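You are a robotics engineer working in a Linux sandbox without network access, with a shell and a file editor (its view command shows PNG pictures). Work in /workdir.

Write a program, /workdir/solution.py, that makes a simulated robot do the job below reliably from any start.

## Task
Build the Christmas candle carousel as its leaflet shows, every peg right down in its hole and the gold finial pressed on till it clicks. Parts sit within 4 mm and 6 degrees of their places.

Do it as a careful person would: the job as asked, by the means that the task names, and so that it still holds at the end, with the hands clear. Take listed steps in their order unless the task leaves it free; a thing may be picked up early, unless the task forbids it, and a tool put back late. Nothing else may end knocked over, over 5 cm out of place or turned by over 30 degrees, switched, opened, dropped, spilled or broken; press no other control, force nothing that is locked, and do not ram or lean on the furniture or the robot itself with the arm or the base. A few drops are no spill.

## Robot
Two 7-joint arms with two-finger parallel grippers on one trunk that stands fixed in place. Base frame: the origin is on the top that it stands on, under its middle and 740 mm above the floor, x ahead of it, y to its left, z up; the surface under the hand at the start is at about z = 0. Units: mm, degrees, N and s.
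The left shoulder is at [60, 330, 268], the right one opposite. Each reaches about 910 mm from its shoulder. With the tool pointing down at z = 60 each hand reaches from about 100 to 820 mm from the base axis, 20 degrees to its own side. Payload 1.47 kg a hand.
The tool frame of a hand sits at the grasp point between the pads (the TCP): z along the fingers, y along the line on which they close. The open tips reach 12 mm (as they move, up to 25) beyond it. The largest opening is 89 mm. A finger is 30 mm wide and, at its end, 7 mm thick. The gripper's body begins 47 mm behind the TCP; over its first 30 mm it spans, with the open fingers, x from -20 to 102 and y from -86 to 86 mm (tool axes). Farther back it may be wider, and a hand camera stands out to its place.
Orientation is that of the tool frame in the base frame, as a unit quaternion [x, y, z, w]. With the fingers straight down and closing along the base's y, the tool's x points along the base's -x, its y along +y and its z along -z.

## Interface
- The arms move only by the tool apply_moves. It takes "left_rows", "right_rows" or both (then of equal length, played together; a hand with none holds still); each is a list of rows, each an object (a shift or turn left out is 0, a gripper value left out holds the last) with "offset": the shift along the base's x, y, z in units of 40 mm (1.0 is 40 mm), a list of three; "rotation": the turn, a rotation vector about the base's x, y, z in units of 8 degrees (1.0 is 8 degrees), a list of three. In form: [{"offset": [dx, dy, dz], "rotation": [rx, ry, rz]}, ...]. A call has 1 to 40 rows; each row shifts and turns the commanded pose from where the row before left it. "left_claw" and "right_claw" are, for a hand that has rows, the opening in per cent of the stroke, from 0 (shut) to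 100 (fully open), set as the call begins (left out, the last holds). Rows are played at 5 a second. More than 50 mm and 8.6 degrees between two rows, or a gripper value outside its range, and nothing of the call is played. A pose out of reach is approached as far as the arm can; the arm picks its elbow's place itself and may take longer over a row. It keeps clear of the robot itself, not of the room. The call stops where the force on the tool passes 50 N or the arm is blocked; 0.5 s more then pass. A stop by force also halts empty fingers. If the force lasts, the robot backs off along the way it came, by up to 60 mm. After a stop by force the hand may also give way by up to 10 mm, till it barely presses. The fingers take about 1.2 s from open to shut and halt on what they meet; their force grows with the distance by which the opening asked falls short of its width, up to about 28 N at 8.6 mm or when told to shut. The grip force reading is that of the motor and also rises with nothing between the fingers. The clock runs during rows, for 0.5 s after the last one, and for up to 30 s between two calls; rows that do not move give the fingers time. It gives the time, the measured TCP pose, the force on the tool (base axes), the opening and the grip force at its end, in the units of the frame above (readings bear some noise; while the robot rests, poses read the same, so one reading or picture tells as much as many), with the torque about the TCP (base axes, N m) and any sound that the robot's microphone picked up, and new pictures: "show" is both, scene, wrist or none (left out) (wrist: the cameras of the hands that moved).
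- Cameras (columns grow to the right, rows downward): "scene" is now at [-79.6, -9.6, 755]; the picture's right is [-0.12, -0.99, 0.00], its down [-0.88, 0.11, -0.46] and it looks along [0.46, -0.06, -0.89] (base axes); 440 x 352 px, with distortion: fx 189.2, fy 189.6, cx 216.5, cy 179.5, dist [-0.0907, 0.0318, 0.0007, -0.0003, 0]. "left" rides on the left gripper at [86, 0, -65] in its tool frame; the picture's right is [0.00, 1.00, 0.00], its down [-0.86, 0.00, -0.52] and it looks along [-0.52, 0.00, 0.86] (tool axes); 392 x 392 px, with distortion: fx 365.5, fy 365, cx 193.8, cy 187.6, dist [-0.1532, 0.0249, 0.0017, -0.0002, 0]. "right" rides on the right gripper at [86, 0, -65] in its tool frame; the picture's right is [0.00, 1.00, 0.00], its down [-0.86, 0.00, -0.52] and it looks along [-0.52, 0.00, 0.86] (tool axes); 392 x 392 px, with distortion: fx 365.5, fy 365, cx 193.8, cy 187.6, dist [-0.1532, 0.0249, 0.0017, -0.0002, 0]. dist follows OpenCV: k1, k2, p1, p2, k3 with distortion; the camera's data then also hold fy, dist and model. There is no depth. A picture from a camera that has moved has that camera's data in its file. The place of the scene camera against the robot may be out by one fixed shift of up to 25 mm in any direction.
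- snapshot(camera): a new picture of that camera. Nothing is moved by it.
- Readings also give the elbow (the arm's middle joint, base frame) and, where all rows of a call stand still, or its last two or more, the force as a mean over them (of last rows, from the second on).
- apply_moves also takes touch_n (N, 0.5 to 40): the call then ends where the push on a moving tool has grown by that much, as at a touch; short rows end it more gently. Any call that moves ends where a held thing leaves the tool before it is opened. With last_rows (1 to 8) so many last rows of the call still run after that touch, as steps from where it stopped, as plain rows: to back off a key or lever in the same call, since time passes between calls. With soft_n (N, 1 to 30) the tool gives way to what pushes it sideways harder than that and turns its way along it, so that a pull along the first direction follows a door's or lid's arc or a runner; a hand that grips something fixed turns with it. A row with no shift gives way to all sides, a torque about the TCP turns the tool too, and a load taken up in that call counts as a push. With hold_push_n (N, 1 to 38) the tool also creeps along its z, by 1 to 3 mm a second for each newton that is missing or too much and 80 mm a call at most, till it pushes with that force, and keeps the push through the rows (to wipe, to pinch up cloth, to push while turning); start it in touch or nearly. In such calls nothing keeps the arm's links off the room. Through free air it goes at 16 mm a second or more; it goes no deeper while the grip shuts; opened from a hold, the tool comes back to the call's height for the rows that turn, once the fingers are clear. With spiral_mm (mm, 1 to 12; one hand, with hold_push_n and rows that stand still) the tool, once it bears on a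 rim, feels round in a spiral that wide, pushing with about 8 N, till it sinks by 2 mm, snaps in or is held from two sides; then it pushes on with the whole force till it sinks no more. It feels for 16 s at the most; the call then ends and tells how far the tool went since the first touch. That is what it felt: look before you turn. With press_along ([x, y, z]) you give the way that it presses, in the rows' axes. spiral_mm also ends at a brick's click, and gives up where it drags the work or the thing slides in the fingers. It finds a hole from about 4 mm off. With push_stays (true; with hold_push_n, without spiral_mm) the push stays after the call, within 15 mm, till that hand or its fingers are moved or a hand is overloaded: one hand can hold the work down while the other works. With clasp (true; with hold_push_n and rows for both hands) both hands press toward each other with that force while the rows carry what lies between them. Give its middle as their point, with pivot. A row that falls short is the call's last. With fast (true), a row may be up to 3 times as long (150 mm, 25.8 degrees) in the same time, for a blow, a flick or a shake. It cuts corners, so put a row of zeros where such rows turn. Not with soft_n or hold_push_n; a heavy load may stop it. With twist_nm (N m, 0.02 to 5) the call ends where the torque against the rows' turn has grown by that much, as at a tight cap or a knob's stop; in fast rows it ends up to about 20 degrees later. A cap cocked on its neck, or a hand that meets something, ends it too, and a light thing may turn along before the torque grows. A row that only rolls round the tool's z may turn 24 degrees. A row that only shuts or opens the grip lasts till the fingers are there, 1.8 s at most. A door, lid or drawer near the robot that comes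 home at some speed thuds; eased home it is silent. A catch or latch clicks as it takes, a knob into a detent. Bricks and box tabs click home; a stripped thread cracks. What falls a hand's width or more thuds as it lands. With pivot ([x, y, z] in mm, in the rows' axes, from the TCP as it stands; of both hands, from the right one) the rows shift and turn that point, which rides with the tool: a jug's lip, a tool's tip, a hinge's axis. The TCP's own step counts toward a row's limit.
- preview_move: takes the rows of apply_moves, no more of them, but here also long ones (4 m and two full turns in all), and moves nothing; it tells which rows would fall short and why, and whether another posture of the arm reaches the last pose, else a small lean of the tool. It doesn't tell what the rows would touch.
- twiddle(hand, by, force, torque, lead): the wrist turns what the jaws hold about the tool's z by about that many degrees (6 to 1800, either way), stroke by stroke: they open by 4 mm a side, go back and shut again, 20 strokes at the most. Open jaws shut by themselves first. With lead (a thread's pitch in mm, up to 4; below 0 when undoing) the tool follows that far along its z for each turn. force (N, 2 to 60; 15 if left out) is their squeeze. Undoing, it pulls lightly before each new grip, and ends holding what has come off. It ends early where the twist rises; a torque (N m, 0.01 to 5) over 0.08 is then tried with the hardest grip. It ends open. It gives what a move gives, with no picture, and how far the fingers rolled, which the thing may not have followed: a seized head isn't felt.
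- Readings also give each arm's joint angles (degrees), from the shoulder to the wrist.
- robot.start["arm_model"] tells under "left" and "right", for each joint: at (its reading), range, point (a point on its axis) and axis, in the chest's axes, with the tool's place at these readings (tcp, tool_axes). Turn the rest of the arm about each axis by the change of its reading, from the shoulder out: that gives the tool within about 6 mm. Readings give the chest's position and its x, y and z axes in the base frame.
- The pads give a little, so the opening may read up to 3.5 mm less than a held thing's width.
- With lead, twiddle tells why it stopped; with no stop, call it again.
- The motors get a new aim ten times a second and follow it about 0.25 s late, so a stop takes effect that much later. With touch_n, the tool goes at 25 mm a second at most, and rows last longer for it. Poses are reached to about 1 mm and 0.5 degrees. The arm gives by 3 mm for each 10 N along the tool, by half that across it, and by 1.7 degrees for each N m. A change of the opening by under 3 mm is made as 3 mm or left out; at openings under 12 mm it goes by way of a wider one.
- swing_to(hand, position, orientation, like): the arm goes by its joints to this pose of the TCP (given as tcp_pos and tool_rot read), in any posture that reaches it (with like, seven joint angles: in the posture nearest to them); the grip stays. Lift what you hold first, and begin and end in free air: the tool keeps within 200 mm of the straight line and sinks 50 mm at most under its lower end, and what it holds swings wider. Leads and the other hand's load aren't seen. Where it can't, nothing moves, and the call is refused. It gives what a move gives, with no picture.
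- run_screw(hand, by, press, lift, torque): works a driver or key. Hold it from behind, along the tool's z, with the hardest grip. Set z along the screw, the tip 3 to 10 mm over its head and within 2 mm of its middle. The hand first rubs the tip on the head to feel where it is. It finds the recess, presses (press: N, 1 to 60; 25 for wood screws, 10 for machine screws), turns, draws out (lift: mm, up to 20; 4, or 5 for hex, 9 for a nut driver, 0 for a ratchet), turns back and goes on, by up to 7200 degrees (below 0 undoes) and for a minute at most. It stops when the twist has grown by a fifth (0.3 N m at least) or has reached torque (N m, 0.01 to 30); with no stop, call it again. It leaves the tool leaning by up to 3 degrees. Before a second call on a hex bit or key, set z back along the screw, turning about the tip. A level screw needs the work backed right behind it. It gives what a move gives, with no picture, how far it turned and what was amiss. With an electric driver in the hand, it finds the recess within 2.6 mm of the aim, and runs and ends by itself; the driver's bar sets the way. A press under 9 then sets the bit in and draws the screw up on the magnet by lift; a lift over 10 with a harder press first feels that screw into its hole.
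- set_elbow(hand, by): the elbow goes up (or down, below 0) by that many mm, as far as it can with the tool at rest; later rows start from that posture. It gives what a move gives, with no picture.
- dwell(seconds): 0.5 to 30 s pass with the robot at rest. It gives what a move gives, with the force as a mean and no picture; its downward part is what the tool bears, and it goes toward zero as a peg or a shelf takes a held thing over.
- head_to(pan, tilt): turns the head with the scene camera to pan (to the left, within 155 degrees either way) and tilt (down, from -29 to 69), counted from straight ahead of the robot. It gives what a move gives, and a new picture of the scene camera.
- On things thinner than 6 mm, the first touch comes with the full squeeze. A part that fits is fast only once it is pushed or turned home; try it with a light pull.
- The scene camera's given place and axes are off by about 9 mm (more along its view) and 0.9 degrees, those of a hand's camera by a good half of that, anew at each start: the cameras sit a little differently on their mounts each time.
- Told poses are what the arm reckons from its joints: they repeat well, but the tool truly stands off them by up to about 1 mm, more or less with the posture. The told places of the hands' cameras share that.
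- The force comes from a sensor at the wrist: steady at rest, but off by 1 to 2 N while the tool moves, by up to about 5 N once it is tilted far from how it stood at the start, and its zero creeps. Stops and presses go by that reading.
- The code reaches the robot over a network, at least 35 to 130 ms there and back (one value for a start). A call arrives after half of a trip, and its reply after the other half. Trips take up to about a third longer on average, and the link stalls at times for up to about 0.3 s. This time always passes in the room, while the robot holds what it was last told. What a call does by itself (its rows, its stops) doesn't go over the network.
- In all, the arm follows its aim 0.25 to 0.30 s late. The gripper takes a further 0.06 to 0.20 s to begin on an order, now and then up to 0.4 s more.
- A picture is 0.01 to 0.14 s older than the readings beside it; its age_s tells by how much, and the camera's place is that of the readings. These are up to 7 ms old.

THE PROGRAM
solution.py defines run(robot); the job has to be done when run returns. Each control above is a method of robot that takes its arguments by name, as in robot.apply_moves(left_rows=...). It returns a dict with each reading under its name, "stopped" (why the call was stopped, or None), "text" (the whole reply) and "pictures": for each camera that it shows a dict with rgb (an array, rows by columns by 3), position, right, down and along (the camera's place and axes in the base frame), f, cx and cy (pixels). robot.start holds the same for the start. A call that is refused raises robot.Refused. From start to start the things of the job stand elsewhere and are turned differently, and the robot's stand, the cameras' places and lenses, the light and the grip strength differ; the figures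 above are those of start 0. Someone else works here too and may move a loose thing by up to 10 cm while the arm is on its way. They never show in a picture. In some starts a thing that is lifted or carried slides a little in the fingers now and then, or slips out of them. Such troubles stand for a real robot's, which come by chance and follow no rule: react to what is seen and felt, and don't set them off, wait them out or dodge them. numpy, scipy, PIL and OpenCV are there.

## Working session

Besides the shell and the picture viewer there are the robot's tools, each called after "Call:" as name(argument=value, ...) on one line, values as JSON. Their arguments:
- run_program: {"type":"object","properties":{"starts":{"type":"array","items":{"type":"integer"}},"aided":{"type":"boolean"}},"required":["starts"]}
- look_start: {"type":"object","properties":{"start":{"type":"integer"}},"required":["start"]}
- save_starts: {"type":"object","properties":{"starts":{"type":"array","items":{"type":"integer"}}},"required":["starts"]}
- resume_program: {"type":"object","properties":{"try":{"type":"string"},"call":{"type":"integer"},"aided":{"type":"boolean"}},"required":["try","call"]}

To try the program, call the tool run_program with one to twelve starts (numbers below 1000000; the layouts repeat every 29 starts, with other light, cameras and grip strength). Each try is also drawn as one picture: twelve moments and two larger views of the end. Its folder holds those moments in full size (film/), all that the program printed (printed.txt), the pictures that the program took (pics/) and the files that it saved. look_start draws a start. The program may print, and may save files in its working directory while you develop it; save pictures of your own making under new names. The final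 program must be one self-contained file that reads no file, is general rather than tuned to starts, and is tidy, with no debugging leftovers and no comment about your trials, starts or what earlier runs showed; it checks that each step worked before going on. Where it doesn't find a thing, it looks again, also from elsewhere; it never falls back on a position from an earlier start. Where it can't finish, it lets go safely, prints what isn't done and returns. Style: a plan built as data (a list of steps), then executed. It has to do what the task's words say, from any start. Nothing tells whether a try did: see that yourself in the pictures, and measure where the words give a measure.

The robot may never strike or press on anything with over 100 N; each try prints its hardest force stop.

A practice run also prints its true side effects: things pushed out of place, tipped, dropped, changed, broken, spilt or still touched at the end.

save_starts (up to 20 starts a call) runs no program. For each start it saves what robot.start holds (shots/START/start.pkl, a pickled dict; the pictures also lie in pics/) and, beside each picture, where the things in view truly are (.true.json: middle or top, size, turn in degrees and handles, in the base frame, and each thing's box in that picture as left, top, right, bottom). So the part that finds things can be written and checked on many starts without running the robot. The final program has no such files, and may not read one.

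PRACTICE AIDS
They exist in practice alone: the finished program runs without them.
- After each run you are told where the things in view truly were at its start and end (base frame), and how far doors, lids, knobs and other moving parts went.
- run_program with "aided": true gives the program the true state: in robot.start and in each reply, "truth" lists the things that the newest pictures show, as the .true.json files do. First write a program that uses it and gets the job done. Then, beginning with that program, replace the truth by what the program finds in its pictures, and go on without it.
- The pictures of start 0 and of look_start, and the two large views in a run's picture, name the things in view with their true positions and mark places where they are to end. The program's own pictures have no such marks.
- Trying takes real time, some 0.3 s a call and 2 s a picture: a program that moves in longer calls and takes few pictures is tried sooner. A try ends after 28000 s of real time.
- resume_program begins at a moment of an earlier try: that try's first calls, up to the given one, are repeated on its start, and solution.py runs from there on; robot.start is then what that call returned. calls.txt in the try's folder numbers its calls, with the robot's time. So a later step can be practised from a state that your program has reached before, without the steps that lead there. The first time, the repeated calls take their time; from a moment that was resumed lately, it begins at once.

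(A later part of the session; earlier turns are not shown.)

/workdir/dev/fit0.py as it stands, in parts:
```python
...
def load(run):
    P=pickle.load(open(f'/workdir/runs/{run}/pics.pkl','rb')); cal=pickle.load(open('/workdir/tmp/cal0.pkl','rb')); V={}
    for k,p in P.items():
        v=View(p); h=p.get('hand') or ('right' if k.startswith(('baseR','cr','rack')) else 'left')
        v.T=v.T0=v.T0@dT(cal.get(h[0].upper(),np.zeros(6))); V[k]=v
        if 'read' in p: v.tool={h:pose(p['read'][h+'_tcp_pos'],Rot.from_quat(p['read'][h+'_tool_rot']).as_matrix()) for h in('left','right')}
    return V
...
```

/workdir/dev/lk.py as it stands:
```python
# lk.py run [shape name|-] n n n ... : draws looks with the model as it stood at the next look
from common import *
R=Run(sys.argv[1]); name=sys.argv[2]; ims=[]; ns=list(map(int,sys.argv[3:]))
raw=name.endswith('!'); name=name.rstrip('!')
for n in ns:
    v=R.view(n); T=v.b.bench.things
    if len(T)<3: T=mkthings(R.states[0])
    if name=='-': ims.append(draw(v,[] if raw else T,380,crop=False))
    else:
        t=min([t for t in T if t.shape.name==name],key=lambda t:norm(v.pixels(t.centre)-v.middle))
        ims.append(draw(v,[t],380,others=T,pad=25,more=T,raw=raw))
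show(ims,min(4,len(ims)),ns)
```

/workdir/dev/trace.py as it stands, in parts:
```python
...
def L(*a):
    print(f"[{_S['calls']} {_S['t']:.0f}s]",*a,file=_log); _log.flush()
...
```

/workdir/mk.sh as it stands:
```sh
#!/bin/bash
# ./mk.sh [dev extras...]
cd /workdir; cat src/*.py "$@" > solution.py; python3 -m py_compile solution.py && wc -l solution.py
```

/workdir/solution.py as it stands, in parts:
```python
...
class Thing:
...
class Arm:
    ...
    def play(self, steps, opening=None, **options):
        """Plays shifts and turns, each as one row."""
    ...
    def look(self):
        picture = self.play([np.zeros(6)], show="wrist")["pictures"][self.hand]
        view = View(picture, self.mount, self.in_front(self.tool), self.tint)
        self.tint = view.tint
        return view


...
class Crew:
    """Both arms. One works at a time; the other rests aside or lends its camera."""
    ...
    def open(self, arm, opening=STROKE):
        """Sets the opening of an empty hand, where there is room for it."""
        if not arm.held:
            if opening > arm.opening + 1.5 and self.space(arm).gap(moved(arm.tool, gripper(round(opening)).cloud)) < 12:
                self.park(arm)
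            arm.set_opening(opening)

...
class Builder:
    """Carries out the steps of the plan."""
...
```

```bash
cd /workdir && cat src/30_vision.py src/35_finding.py
```

```text
# ---------------------------------------------------------------- pictures

OPPONENT = np.array([(0.3, 0.3, 0.3), (1.0, -1.0, 0.0), (0.0, 0.7, -0.7)], np.float32)


class Camera:
    """A pinhole camera at a told pose. The mount corrects that pose; the things in front ride with the hand."""

    def __init__(self, told, mount=np.eye(4), in_front=(), focal=365.0, size=(392, 392)):
        self.told, self.mount, self.in_front = told, mount, list(in_front)
        self.focal, self.size, self.middle = focal, np.array(size), np.array(size) / 2
        self.valid = np.pad(np.ones(self.size[::-1] - 2, bool), 1)

    @property
    def pose(self):
        return self.told @ self.mount

    def pixels(self, points, frame=np.eye(4)):
        seen = moved(inv(self.pose) @ frame, points)
        return seen[..., :2] / np.maximum(seen[..., 2:], 5) * self.focal + self.middle

    def point_at(self, pixel, height):
        """Where the sight line through a pixel meets a level plane."""
        camera = self.pose
        ray = camera[:3, :3] @ np.r_[(pixel - self.middle) / self.focal, 1]
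        return camera[:3, 3] + ray * (height - camera[2, 3]) / min(ray[2], -0.05)

    def scale_at(self, point):
        """Pixels for each mm."""
        return self.focal / max(moved(inv(self.pose), point)[2], 40)

    def shows(self, points, things):
        """Which points lie in the picture and are hidden by none of the things."""
        camera = self.pose
        column, row = np.clip(self.pixels(points).round().astype(int), 0, self.size - 1).T
        shown = self.valid[row, column] & ((points - camera[:3, 3]) @ camera[:3, 2] > 30)
        rays = unit(points - camera[:3, 3])
        for thing in [*things, *self.in_front]:
            towards = thing.centre - camera[:3, 3]
            near = np.flatnonzero(shown & (towards @ towards - (rays @ towards) ** 2 < thing.shape.radius ** 2))
            if len(near):
                inside = inv(thing.pose)
                eye, ends = moved(inside, camera[:3, 3]), moved(inside, points[near])
                for solid in thing.shape.solids:
                    shown[near[solid.crossed(eye, ends)]] = False
        return shown

    def silhouettes(self, shape, frame):
        """For each solid, which of its points make its outline, and their pixels."""
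        found = []
        for flat in np.split(self.pixels(shape.points, frame), shape.splits):
            corners = cv2.convexHull(flat.astype(np.float32), returnPoints=False)[:, 0]
            found.append((corners, flat[corners]))
        return found


class View(Camera):
    """A picture, straightened to that of a pinhole camera."""

    def __init__(self, picture, mount, in_front=(), tint=None):
        rgb = np.asarray(picture["rgb"], np.float32)
        axes = Rotation.from_matrix(np.array([picture[key] for key in ("right", "down", "along")]).T).as_matrix()
        super().__init__(pose(picture["position"], axes), mount, in_front, picture["f"], np.add(rgb.shape[1::-1], 48))
        lens = np.array([(self.focal, 0, picture["cx"]), (0, picture.get("fy", self.focal), picture["cy"]), (0, 0, 1)])
        pinhole = np.array([(self.focal, 0, self.middle[0]), (0, self.focal, self.middle[1]), (0, 0, 1)])
        columns, rows = cv2.initUndistortRectifyMap(
            lens, np.array(picture.get("dist", np.zeros(5)), float), None, pinhole, self.size, cv2.CV_32FC1)
        self.image = cv2.remap(rgb, columns, rows, cv2.INTER_CUBIC, borderMode=cv2.BORDER_REPLICATE)
        self.valid &= (columns > 3) & (columns < rgb.shape[1] - 4) & (rows > 3) & (rows < rgb.shape[0] - 4)
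        self.tint = mat_tint(self) if tint is None else tint


def sampled(image, pixels):
    pixels = np.float32(pixels)
    return cv2.remap(image, pixels[..., 0], pixels[..., 1], cv2.INTER_LINEAR, borderMode=cv2.BORDER_REPLICATE)


def outward(loop):
    """The outward normals of a closed line's sides."""
    sides = np.roll(loop, -1, axis=0) - loop
    normals = unit(sides[:, ::-1] * (1, -1))
    return normals * np.sign((normals * (loop - loop.mean(0))).sum())


def along_loop(view, frame, loop, spacing):
    """Points of a closed line at even steps in the picture, and its outward normals there."""
    flat = view.pixels(loop, frame)
    lengths = norm(np.roll(flat, -1, axis=0) - flat, axis=1) + 1e-9
    starts = np.r_[0, np.cumsum(lengths)]
    count = int(np.clip(starts[-1] / spacing, 8, 160))
    at = (np.arange(count) + 0.5) * starts[-1] / count
    side = np.searchsorted(starts, at) - 1
    share = ((at - starts[side]) / lengths[side])[:, None]
    return moved(frame, loop[side] * (1 - share) + np.roll(loop, -1, axis=0)[side] * share), outward(flat)[side]


def outline(view, shape, frame, others):
    """Where the picture should show edges of the thing: points in space and normals in the picture."""
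    points, normals = [], []
    eye = moved(inv(frame), view.pose[:3, 3])
    for mark in shape.marks:
        if (eye[2] - mark.level) * mark.facing > 0.2 * norm(eye):
            at, away = along_loop(view, frame, prism(mark.flat, mark.level), 1.5 if mark.hole else 3.0)
            points.append(at)
            normals.append(-away if mark.hole else away)
    marked = cKDTree(view.pixels(np.vstack(points))) if points else None
    silhouettes = view.silhouettes(shape, frame)
    sides = [(outward(flat), flat) for _, flat in silhouettes]
    for solid, (corners, _) in zip(shape.solids, silhouettes):
        at, away = along_loop(view, frame, solid.points[corners], 2.5)
        flat = view.pixels(at)
        keep = marked.query(flat)[0] > 4 if marked else np.ones(len(at), bool)
        for neighbour, (facing, corner) in zip(shape.solids, sides):
            if neighbour is not solid and neighbour.colour == solid.colour:
                keep &= ((flat + away) @ facing.T - (facing * corner).sum(1)).max(1) > 0.5
        points.append(at[keep])
        normals.append(away[keep])
    points, normals = np.vstack(points), np.vstack(normals)
    keep = view.shows(points, [Thing(shape, frame), *others])
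    return points[keep], normals[keep]


class Trace:
    """A thing's outline in a camera, and by how many pixels it moves as the thing moves about the hinge."""

    def __init__(self, camera, thing, others, hinge):
        points, self.normals = outline(camera, thing.shape, thing.pose, others)
        seen = moved(inv(camera.pose), points)
        pull = np.c_[self.normals, -(self.normals * seen[:, :2]).sum(1) / seen[:, 2]] * camera.focal / seen[:, 2:]
        pull = pull @ camera.pose[:3, :3].T @ hinge[:3, :3]
        self.pixels, self.count = camera.pixels(points), len(points)
        self.slope = np.c_[pull, np.radians(np.cross(moved(inv(hinge), points), pull)), np.ones(self.count)]
        self.slack = 0.7 + 0.25 * camera.focal / seen[:, 2]
        self.weight = 60 / max(self.count, 60)

    @property
    def information(self):
        return (self.slope.T * self.weight / self.slack ** 2) @ self.slope


def doubt(traces):
    """The variance that a fit to all these traces would leave in the place and the lean of their thing."""
    variance = np.diag(inv(np.diag([0.1] * 6 + [10]) + sum(trace.information for trace in traces)))
    return variance @ (1, 1, 0.5, 0.1, 0.1, 0, 0)


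class Edges(Trace):
    """The edges that a picture has across the outline, as far out as the thing's spread may carry it."""

    def __init__(self, view, thing, others, hinge, spread, least):
        super().__init__(view, thing, others, hinge)
        if self.count < 8:
            return
        self.reach = np.ceil(np.clip(2.2 * norm(self.slope[:, :6] * spread, axis=1).max(), least, 60))
        steps = np.arange(-self.reach - 1, self.reach + 1.1, 0.5)
        across = self.pixels[:, None] + self.normals[:, None] * steps[:, None]
        tangents = (self.normals[:, ::-1] * (1, -1))[:, None]
        before, middle, after = (sampled(view.image, across + k * tangents) @ OPPONENT.T for k in (-1, 0, 1))
        mean = (before + middle + after) / 3
        step, sideways = norm(mean[:, 4:] - mean[:, :-4], axis=2), norm((after - before)[:, 2:-2], axis=2)
        peak = np.pad((step[:, 1:-1] > step[:, :-2]) & (step[:, 1:-1] >= step[:, 2:]), ((0, 0), (1, 1)))
        self.merit = peak * step ** 2 / (step ** 2 + sideways ** 2 + 5.0 ** 2)
        lower, higher = np.roll(step, 1, axis=1), np.roll(step, -1, axis=1)
        self.offset = steps[2:-2] + peak * 0.25 * (lower - higher) / np.minimum(lower - 2 * step + higher, -1e-6)

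    def votes(self, changes, blur):
        """How much edge the outline would lie on after each of these small changes of the pose."""
        width = 2 * blur
        spread = cv2.GaussianBlur(np.float32(self.merit), (int(3 * width) * 2 + 1, 1), width) * 2.5 * width
        index = np.clip(np.round(2 * (changes @ self.slope[:, :6].T + self.reach)), 0, 4 * self.reach).astype(int)
        return np.minimum(spread, 1)[np.arange(self.count), index].sum(1) * self.weight

    def nearest(self, change, width):
        """For each point, the likeliest edge's offset and how well it agrees."""
        miss = (self.offset - (self.slope @ change)[:, None]) / (width * self.slack[:, None])
        agreement = self.merit * np.exp(-0.5 * miss ** 2)
        best = np.arange(self.count), agreement.argmax(1)
        return self.offset[best], agreement[best]


def correction(things, views, spread, others, hinge):
    """The common motion that lays the outlines of the things best on the pictures' edges.

    The spread tells how far they may shift along and turn about the axes of the hinge.
    """
    others = [other for other in others if other not in things]
    spread, total, result = np.array(spread, float), np.zeros(7), np.eye(4)
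    stiffness = np.diag(1 / np.r_[spread, 0.3] ** 2)
    for share, width in ((1.0, 2.0), (0.0, 1.5), (0.0, 1.0)):
        pivot = hinge @ shift(*total[:3])
        group = [Thing(thing.shape, result @ thing.pose) for thing in things]
        seen = [Edges(view, one, others + [rest for rest in group if rest is not one], pivot, share * spread, 4 * width)
                for view in views for one in group]
        seen = [edges for edges in seen if edges.count >= 8]
        if not seen:
            break
        change = np.r_[likeliest(seen, spread) if share else np.zeros(6), total[6]]
        total[6] = 0
        for _ in range(4):
            left, right = stiffness.copy(), -stiffness @ total
            for edges in seen:
                offset, agreement = edges.nearest(change, width)
                weighted = edges.slope.T * agreement * edges.weight / edges.slack ** 2
                left, right = left + weighted @ edges.slope, right + weighted @ offset
            change = np.linalg.solve(left, right)
        total += change
        result = pivot @ motion(change) @ inv(pivot) @ result
    return result


def likeliest(seen, spread):
    """The change within the spread that gathers the most votes, by sampling ever nearer to the best ones."""
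    best, chance = np.zeros((1, 6)), np.random.default_rng(0)
    for scatter in (1.0, 0.4, 0.2):
        tries = np.vstack([best, chance.choice(best, 400) + chance.normal(size=(400, 6)) * spread * scatter])
        votes = sum(edges.votes(tries, max(1.0, edges.reach * scatter / 10)) for edges in seen)
        best = tries[np.argsort(0.3 * ((tries / spread) ** 2).sum(1) - votes)[:8]]
    return best[0]


def fitted(thing, views, spread, others=(), hinge=None):
    return correction([thing], views, spread, others, pose(thing.centre) if hinge is None else hinge) @ thing.pose


def edge_support(view, thing, others):
    """The share of the outline that lies on edges, give or take a pixel's slip, and how many points are in sight."""
    edges = Edges(view, thing, [other for other in others if other is not thing], thing.pose, np.zeros(6), 5)
    if edges.count < 8:
        return 0.0, 0
    offset, agreement = edges.nearest(np.zeros(7), 1.5)
    weighted = edges.slope[:, :3].T * agreement * edges.weight
    slip = np.linalg.solve(weighted @ edges.slope[:, :3] + 2 * np.eye(3), weighted @ offset)
    return edges.nearest(np.r_[slip, np.zeros(4)], 1.0)[1].mean(), edges.count


def nearest_twin(shape, frame, reference):
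    """Of the poses in which the shape looks the same, the one that is turned most like the reference."""
    relative = inv(frame) @ reference
    spin = bearing((relative[0, 0] + relative[1, 1], relative[1, 0] - relative[0, 1]))
    return frame @ turn("z", spin - wrap(spin, shape.period) if shape.period else spin)


def mount_from(views, sightings):
    """The camera mount by which the sightings of the base, one in each view, agree; and what they still miss by."""
    marks = prism(np.vstack([PILLAR_HOLES, CANDLE_CUPS, [(0, 0)]]), 26)
    sightings = [nearest_twin(BASE, sighting, sightings[0]) for sighting in sightings]
    seen = [(view, view.pixels(marks, at), view.shows(moved(at, marks), [])) for view, at in zip(views, sightings)]
    level = shift(*sightings[0][:2, 3]) @ turn("z", bearing(sightings[0][:, 0]))
    prior = np.array([8, 8, 8, 1, 1, 1, 30, 30, 0.1, 0.1, 0.1, 10]) / 0.4

    def misses(unknown):
        mount, base = motion(unknown[:6]), nudged(level, unknown[6:])
        off = [(view.pixels(marks, view.pose @ inv(view.told @ mount) @ base) - pixels)[shown].ravel()
               for view, pixels, shown in seen]
        return np.concatenate(off + [unknown / prior])

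    solved = least_squares(misses, np.zeros(12), loss="soft_l1")
    return motion(solved.x[:6]), np.median(np.abs(solved.fun))


# ---------------------------------------------------------------- finding things

# Ranges of log(red / green) and log(green / blue), counted from the mat's own.
COLOURS = {"walnut": ((0.2, 0.6), (-0.1, 0.22)), "wood": ((0.21, 0.5), (0.11, 0.55)),
           "pine": ((0.17, 0.38), (0.05, 0.3)), "red": ((0.6, 3.0), (-0.4, 0.4)),
           "gold": ((0.12, 0.8), (0.36, 3.0)), "green": ((-3.0, -0.2), (0.12, 3.0)),
           "white": ((0.08, 0.3), (-0.08, 0.18)), "paper": ((0.07, 0.9), (-0.15, 0.5))}
LIKELY, SURE, GOOD = 0.38, 0.5, 0.62


def chroma(view):
    logs = np.log(np.maximum(cv2.GaussianBlur(view.image, (0, 0), 0.8), 0) + 4)
    return logs[..., :2] - logs[..., 1:]


def mat_tint(view):
    """The commonest greenish colour of the picture."""
    colours = chroma(view)[view.valid]
    counts, reds, blues = np.histogram2d(*colours.T, bins=30, range=((-0.32, -0.02), (0.0, 0.3)))
    row, column = np.unravel_index(cv2.GaussianBlur(counts, (0, 0), 1).argmax(), counts.shape)
    return np.median(colours[norm(colours - (reds[row], blues[column]), axis=1) < 0.05], axis=0)


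@lru_cache(maxsize=48)
def coloured(view, colour):
    """From 0 to 1, how surely each pixel has the colour."""
    low, high = np.array(COLOURS[colour], np.float32).T
    relative = chroma(view) - view.tint
    inside = np.minimum(relative - low, high - relative).min(2)
    return np.float32(np.clip(0.5 + inside / 0.06, 0, 1) * (view.image.max(2) > 25))


def stencil(view, things, grown=0):
    mask = np.zeros(view.valid.shape, np.uint8)
    for thing in things:
        if moved(inv(view.pose), thing.centre)[2] > 30:
            for _, flat in view.silhouettes(thing.shape, thing.pose):
                cv2.fillConvexPoly(mask, flat.round().astype(np.int32), 1)
    return cv2.dilate(mask, np.ones((2 * grown + 1,) * 2)) > 0


def likeness(thing, views, others, trust=0.2):
    """From 0 to 1, how well the views bear out that the thing is at its pose. Edges of a wrong colour count by trust."""
    others = [other for other in others if other is not thing]
    body = thing.shape.solids[0]
    core = moved(thing.pose, body.centre + np.vstack([(body.points - body.centre) * share for share in (0.4, 0.75)]))
    total = weight = 0.0
    for view in views:
        edges, count = edge_support(view, thing, others)
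        if count:
            shown = core[view.shows(core, others)]
            colour = sampled(coloured(view, body.colour), view.pixels(shown)[None]).mean() if len(shown) else 0.5
            total, weight = total + count * edges * min(1.0, trust + 1.2 * colour), weight + count
    return total / max(weight, 20)


@lru_cache(maxsize=None)
def rests(shape):
    """The ways in which a shape comes to lie on a level top, with its middle over the origin."""
    if shape is VANE:
        found = [shape.resting(turn("x", roll), (42, 0, 7)) for roll in (-30, -85, 150)] + [shape.standing(np.eye(4))]
    elif shape in (PILLAR, CANDLE, SPINDLE):
        found = [shape.resting(turn("y", 90))]
    elif shape in (TREE, TOADSTOOL, FINIAL):
        found = [np.eye(4), shape.resting(turn("y", 90))]
    else:
        found = [np.eye(4)]
    return [shift(*-moved(rest, shape.centre)[:2]) @ rest for rest in found]


def template(view, shape, frame, zoom, half):
    """A pattern that answers to the shape's edges in one layer and to its colour in the other."""
    middle = view.pixels(shape.centre, frame)
    mask = np.zeros((4 * half + 2,) * 2, np.uint8)
    for _, flat in view.silhouettes(shape, frame):
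        cv2.fillConvexPoly(mask, np.int32(((flat - middle) * zoom + half + 0.25) * 32), 255, shift=4)
    mask = np.float32(cv2.resize(mask, None, fx=0.5, fy=0.5, interpolation=cv2.INTER_AREA)) / 255
    return np.dstack([mask / (np.hypot(*np.gradient(mask)).sum() + 1), 0.5 * mask / (mask.sum() + 1)])


def proposals(view, shape, height, allowed):
    """Resting poses at this height that match the allowed part of the picture, each with its merit."""
    member = coloured(view, shape.colour) * (allowed & view.valid)
    size = shape.radius * view.scale_at(view.point_at(view.middle, height))
    zoom = min(1.0, 24 / size)
    small = cv2.warpAffine(cv2.GaussianBlur(np.dstack([member * view.image.max(2), member]), (0, 0), 0.9 / zoom),
                           np.array([(zoom, 0, 0), (0, zoom, 0)]), np.int32(view.size * zoom))
    down, right = np.gradient(small[..., 0])
    strength = np.hypot(down, right) + 6
    small[..., 0] = -np.gradient(down / strength, axis=0) - np.gradient(right / strength, axis=1)
    spots = np.argwhere(small[..., 1] > 0.5)[:, ::-1]
    cells, found = spots // 64 @ (1, 100), []
    for cell in np.unique(cells):
        group = spots[cells == cell]
        for rest in rests(shape) if len(group) > 5 else ():
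            level = height + moved(rest, shape.centre)[2]
            place = view.point_at(group.mean(0) / zoom, level)
            half = int(min(1.3 * shape.radius * view.scale_at(place) * zoom, 70)) + 2
            low, high = group.min(0), group.max(0) + 2 * half + 1
            window = np.pad(small, ((half, half), (half, half), (0, 0)))[low[1]:high[1], low[0]:high[0]]
            for yaw in np.arange(0, max(shape.period if rest[2, 2] > 0.999 else 360, 1), 10):
                attitude = turn("z", yaw) @ rest
                pattern = template(view, shape, shift(*place[:2], height) @ attitude, zoom, half)
                _, merit, _, at = cv2.minMaxLoc(cv2.matchTemplate(window, pattern, cv2.TM_CCORR))
                found.append((merit, shift(*view.point_at((low + at) / zoom, level)[:2], height) @ attitude))
    return found


def distinct(shape, ranked, count):
    """The best few poses that differ from each other, and no more than four at one place."""
    chosen = []
    for _, frame in sorted(ranked, key=lambda entry: -entry[0]):
        new = Thing(shape, frame)
        close = [old for old in chosen if norm(old.centre - new.centre) < 0.3 * shape.radius + 10]
        if len(close) < 4 and all(apart(nearest_twin(shape, frame, old.pose), old.pose)[1] > 15 for old in close):
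            chosen.append(new)
            if len(chosen) == count:
                break
    return chosen


def overlapping(one, other):
    if norm(one.centre - other.centre) > one.shape.radius + other.shape.radius:
        return False
    points = moved(inv(other.pose), one.cloud[::3])
    depth = np.min([solid.depth_of(points) for solid in other.shape.solids], axis=0)
    return (depth < (6 if one.shape is other.shape else -3)).mean() > 0.35


def candidates(shape, views, known, count, within, supports=()):
    """Fitted guesses at things of a shape that lie on the mat or on the supports, at places that pass the test."""
    ranked = []
    for view, support in product(views, [None, *supports]):
        below = [support, support.home] if support else []
        allowed = ~stencil(view, [thing for thing in known if thing not in below] + view.in_front, 2)
        if support:
            allowed &= stencil(view, [support], int(shape.radius * view.scale_at(support.centre)))
        for merit, frame in proposals(view, shape, support.deck if support else 0.0, allowed):
            centre = moved(frame, shape.centre)
            if merit > 0.4 and within(centre) and (not support or norm((support.cloud - centre)[:, :2], axis=1).min() < 15):
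                ranked.append((merit, frame))
    things = distinct(shape, ranked, count)
    for thing in things:
        for share in (1.0, 1.0, 0.4):
            thing.pose = fitted(thing, views, share * looseness(thing, 2 + 0.05 * shape.radius), known)
    return things


def looseness(thing, sideways):
    """How far a loose thing may be from its pose: what stands on its foot neither tilts nor rises."""
    lean = 0.5 if thing.pose[2, 2] > 0.998 and thing.shape is not VANE else 6
    return np.array([sideways, sideways, min(lean, sideways), lean, lean, 5])


def best_spin(thing, views, known):
    """The pose of a round or many-sided thing, turned so that its holes fit."""
    tries = [Thing(thing.shape, thing.pose @ turn("z", spin)) for spin in range(0, thing.shape.period, 12)]
    others = [other for other in known if other is not thing]
    for one in tries:
        one.pose = fitted(one, views, (1, 1, 0.3, 0.3, 0.3, 5), others, one.pose)
    return max(tries, key=lambda one: likeness(one, views, others)).pose


def double(thing, found, views):
    """Whether the pictures of things already found account for the thing."""
    masks = [(stencil(view, [thing]) & view.valid, stencil(view, found, 1)) for view in views]
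    return sum((new & old).sum() for new, old in masks) > 0.75 * sum(new.sum() for new, _ in masks)


def best_of(things, views, known, count):
    """The guesses that the views bear out best and that leave each other room."""
    found = []
    for thing in things:
        thing.merit = likeness(thing, views, known)
    for thing in sorted(things, key=lambda one: -one.merit):
        if len(found) == count or thing.merit < LIKELY:
            break
        if not any(overlapping(thing, old) for old in known + found) and not double(thing, found, views):
            if thing.shape in (BASE, TURNTABLE, HUB):
                thing.pose = best_spin(thing, views, known)
            found.append(thing)
    return found


def holder_with_contents(shape, views, known, within):
    """A holder and the things that stand in its holes. They tell which block it is and which way round it stands."""
    blocks = sorted(candidates(shape, views, known, 12, within), key=lambda one: -likeness(one, views, known))
    ways = []
    for place, half_turn in product(distinct(shape, [(-k, one.pose) for k, one in enumerate(blocks)], 4), (0, 180)):
        holder = Thing(shape, place.pose @ turn("z", half_turn))
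        holder.pose = fitted(holder, views, (4, 4, 0.3, 0.3, 0.3, 1), known)
        things = [Thing(kind, holder.pose @ hole, holder)
                  for kind, (where, holes) in STORED.items() if where is shape for hole in holes]
        for thing in things:
            thing.pose = fitted(thing, views, (1.5, 1.5, 0.3, 1, 1, 3), known + [holder], thing.pose)
        things = [thing for thing in best_of(things, views, known + [holder], len(things)) if thing.merit > SURE]
        holder.merit = likeness(holder, views, known + things)
        if holder.merit > LIKELY:
            ways.append([holder] + things)
    return max(ways, key=lambda way: sum(thing.merit for thing in way), default=[])
```

```bash
cd /workdir && cat > dev/mkres.py <<'E'
# mkres.py RUN MYCALL [script.py] : builds solution.py that goes on from that call of the run, with the builder's state restored
import sys,pickle,base64,re,subprocess,zlib
run,call=sys.argv[1],int(sys.argv[2]); d=f'/workdir/runs/{run}'
def stream(f):
    out=[]; f=open(f,'rb')
    while True:
        try: out.append(pickle.load(f))
        except Exception: return out
recs=[r for r in stream(d+'/looks.pkl')+stream(d+'/states.pkl') if r['call']<=call]
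rec=max(enumerate(recs),key=lambda e:(e[1]['call'],e[0]))[1]; rec={k:rec[k] for k in('call','things','read','arms','clicked') if k in rec}
refused=sum(1 for l in open(d+'/log.txt') if 'REFUSED' in l and int(l[1:].split()[0])<=call)
first=[l for l in open(d+'/log.txt') if 'RESUMED' in l]; base=int(first[0].split()[-1]) if first else 0
script=open(sys.argv[3]).read() if len(sys.argv)>3 else ''
open('/workdir/tmp/res.py','w').write(f'''
import base64 as _b64, zlib as _z
_rec0=_pk.loads(_z.decompress(_b64.b64decode({base64.b64encode(zlib.compress(pickle.dumps(rec)))!r})))
L('RESUMED',{base+call-refused})
_init=Builder.__init__
def _restore(b,robot):
    robot.start={{**_rec0['read'],**robot.start}}; robot.keys|=set(robot.start); _init(b,robot)
    SH={{s.name:s for s in list(globals().values()) if isinstance(s,Shape)}}
    T=b.bench.things=[Thing(SH[n],p.copy(),None,m) for n,p,h,m in _rec0['things']]
    for t,(n,p,h,m) in zip(T,_rec0['things']): t.home=None if h is None else T[h]
    b.crew.floor=75.
    for a,r in zip(b.crew.arms,_rec0['arms']):
        a.mount[:]=r['mount']; a.tint=r['tint']; a.rest_posture=r['rest']; a.grip=r['grip']; a.held=None if r['held'] is None else T[r['held']]
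    b.clicked.update(T[k] for k in _rec0.get('clicked',[]))
Builder.__init__=_restore
Crew.rise=Crew.first_survey=lambda s:None
'''+script)
subprocess.run(['/workdir/mk.sh','dev/trace.py','tmp/res.py']); print('state of call',rec['call'],'; resume at',base+call-refused)
E
cat > tmp/e1.py <<'E'
def _run(robot):
    b=Builder(robot); l,r=b.crew.arms
    l.look(); r.look()
    r.play([(0,0,-2,0,0,0)]); l.look(); r.look()
E
python3 dev/mkres.py 014_start1 420 tmp/e1.py
```

```text
2150 solution.py
state of call 416 ; resume at 416
```

Call:
resume_program(try="014_start1", call=416)

```text
start 1: the program ran to its end; ended at 783 s after 5 calls; force stops 0; side effects: xc crown is still touched; picture: runs/015_start1/film.png
truly, at the start (base frame, mm): carousel base middle [312.0, 173.0, 21.0], turned -93.0 degrees; round turntable middle [265.0, 355.0, 17.0], turned -88.0 degrees; toadstool middle [132.0, 80.0, 25.0], turned -38.0 degrees; fir tree middle [552.0, 123.0, 32.0], turned 144.0 degrees; fir tree middle [554.0, -1.0, 12.0], turned 112.0 degrees; turned pillar middle [236.0, 1.0, 79.0], turned -98.0 degrees; turned pillar middle [306.0, -8.0, 79.0], turned -98.0 degrees; turned pillar middle [375.0, -17.0, 79.0], turned -98.0 degrees; candle middle [358.0, -67.0, 46.0], turned -98.0 degrees; candle middle [408.0, -74.0, 46.0], turned -98.0 degrees; candle middle [457.0, -81.0, 46.0], turned -98.0 degrees; three-cornered crown middle [325.0, -253.0, 13.0], turned 59.0 degrees; long spindle middle [444.0, -27.0, 95.0], turned -98.0 degrees; fan vane middle [437.0, 689.0, 8.0], turned 155.0 degrees; fan vane middle [272.0, 504.0, 8.0], turned -91.0 degrees; fan vane middle [269.0, 651.0, 8.0], turned 98.0 degrees
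truly, at the end (base frame, mm): carousel base middle [312.0, 173.0, 21.0], turned -93.0 degrees; round turntable middle [312.0, 173.0, 47.0], turned -92.0 degrees; toadstool middle [275.0, 174.0, 57.0], turned -35.0 degrees; fir tree middle [332.0, 204.0, 64.0], turned -32.0 degrees; turned pillar middle [269.0, 107.0, 84.0], turned -93.0 degrees; turned pillar middle [390.0, 169.0, 84.0], turned -91.0 degrees; turned pillar middle [277.0, 242.0, 84.0], turned -95.0 degrees; candle middle [359.0, 245.0, 51.0], turned -93.0 degrees; candle middle [352.0, 96.0, 51.0], turned -33.0 degrees; candle middle [226.0, 177.0, 51.0], turned -108.0 degrees; three-cornered crown middle [304.0, 190.0, 159.0], turned 27.0 degrees; long spindle middle [444.0, -27.0, 95.0], turned -97.0 degrees; fan hub middle [161.0, 594.0, 12.0], turned 51.0 degrees; fan vane middle [437.0, 689.0, 8.0], turned 155.0 degrees; fan vane middle [272.0, 504.0, 8.0], turned -91.0 degrees; fan vane middle [269.0, 651.0, 8.0], turned 98.0 degrees
```

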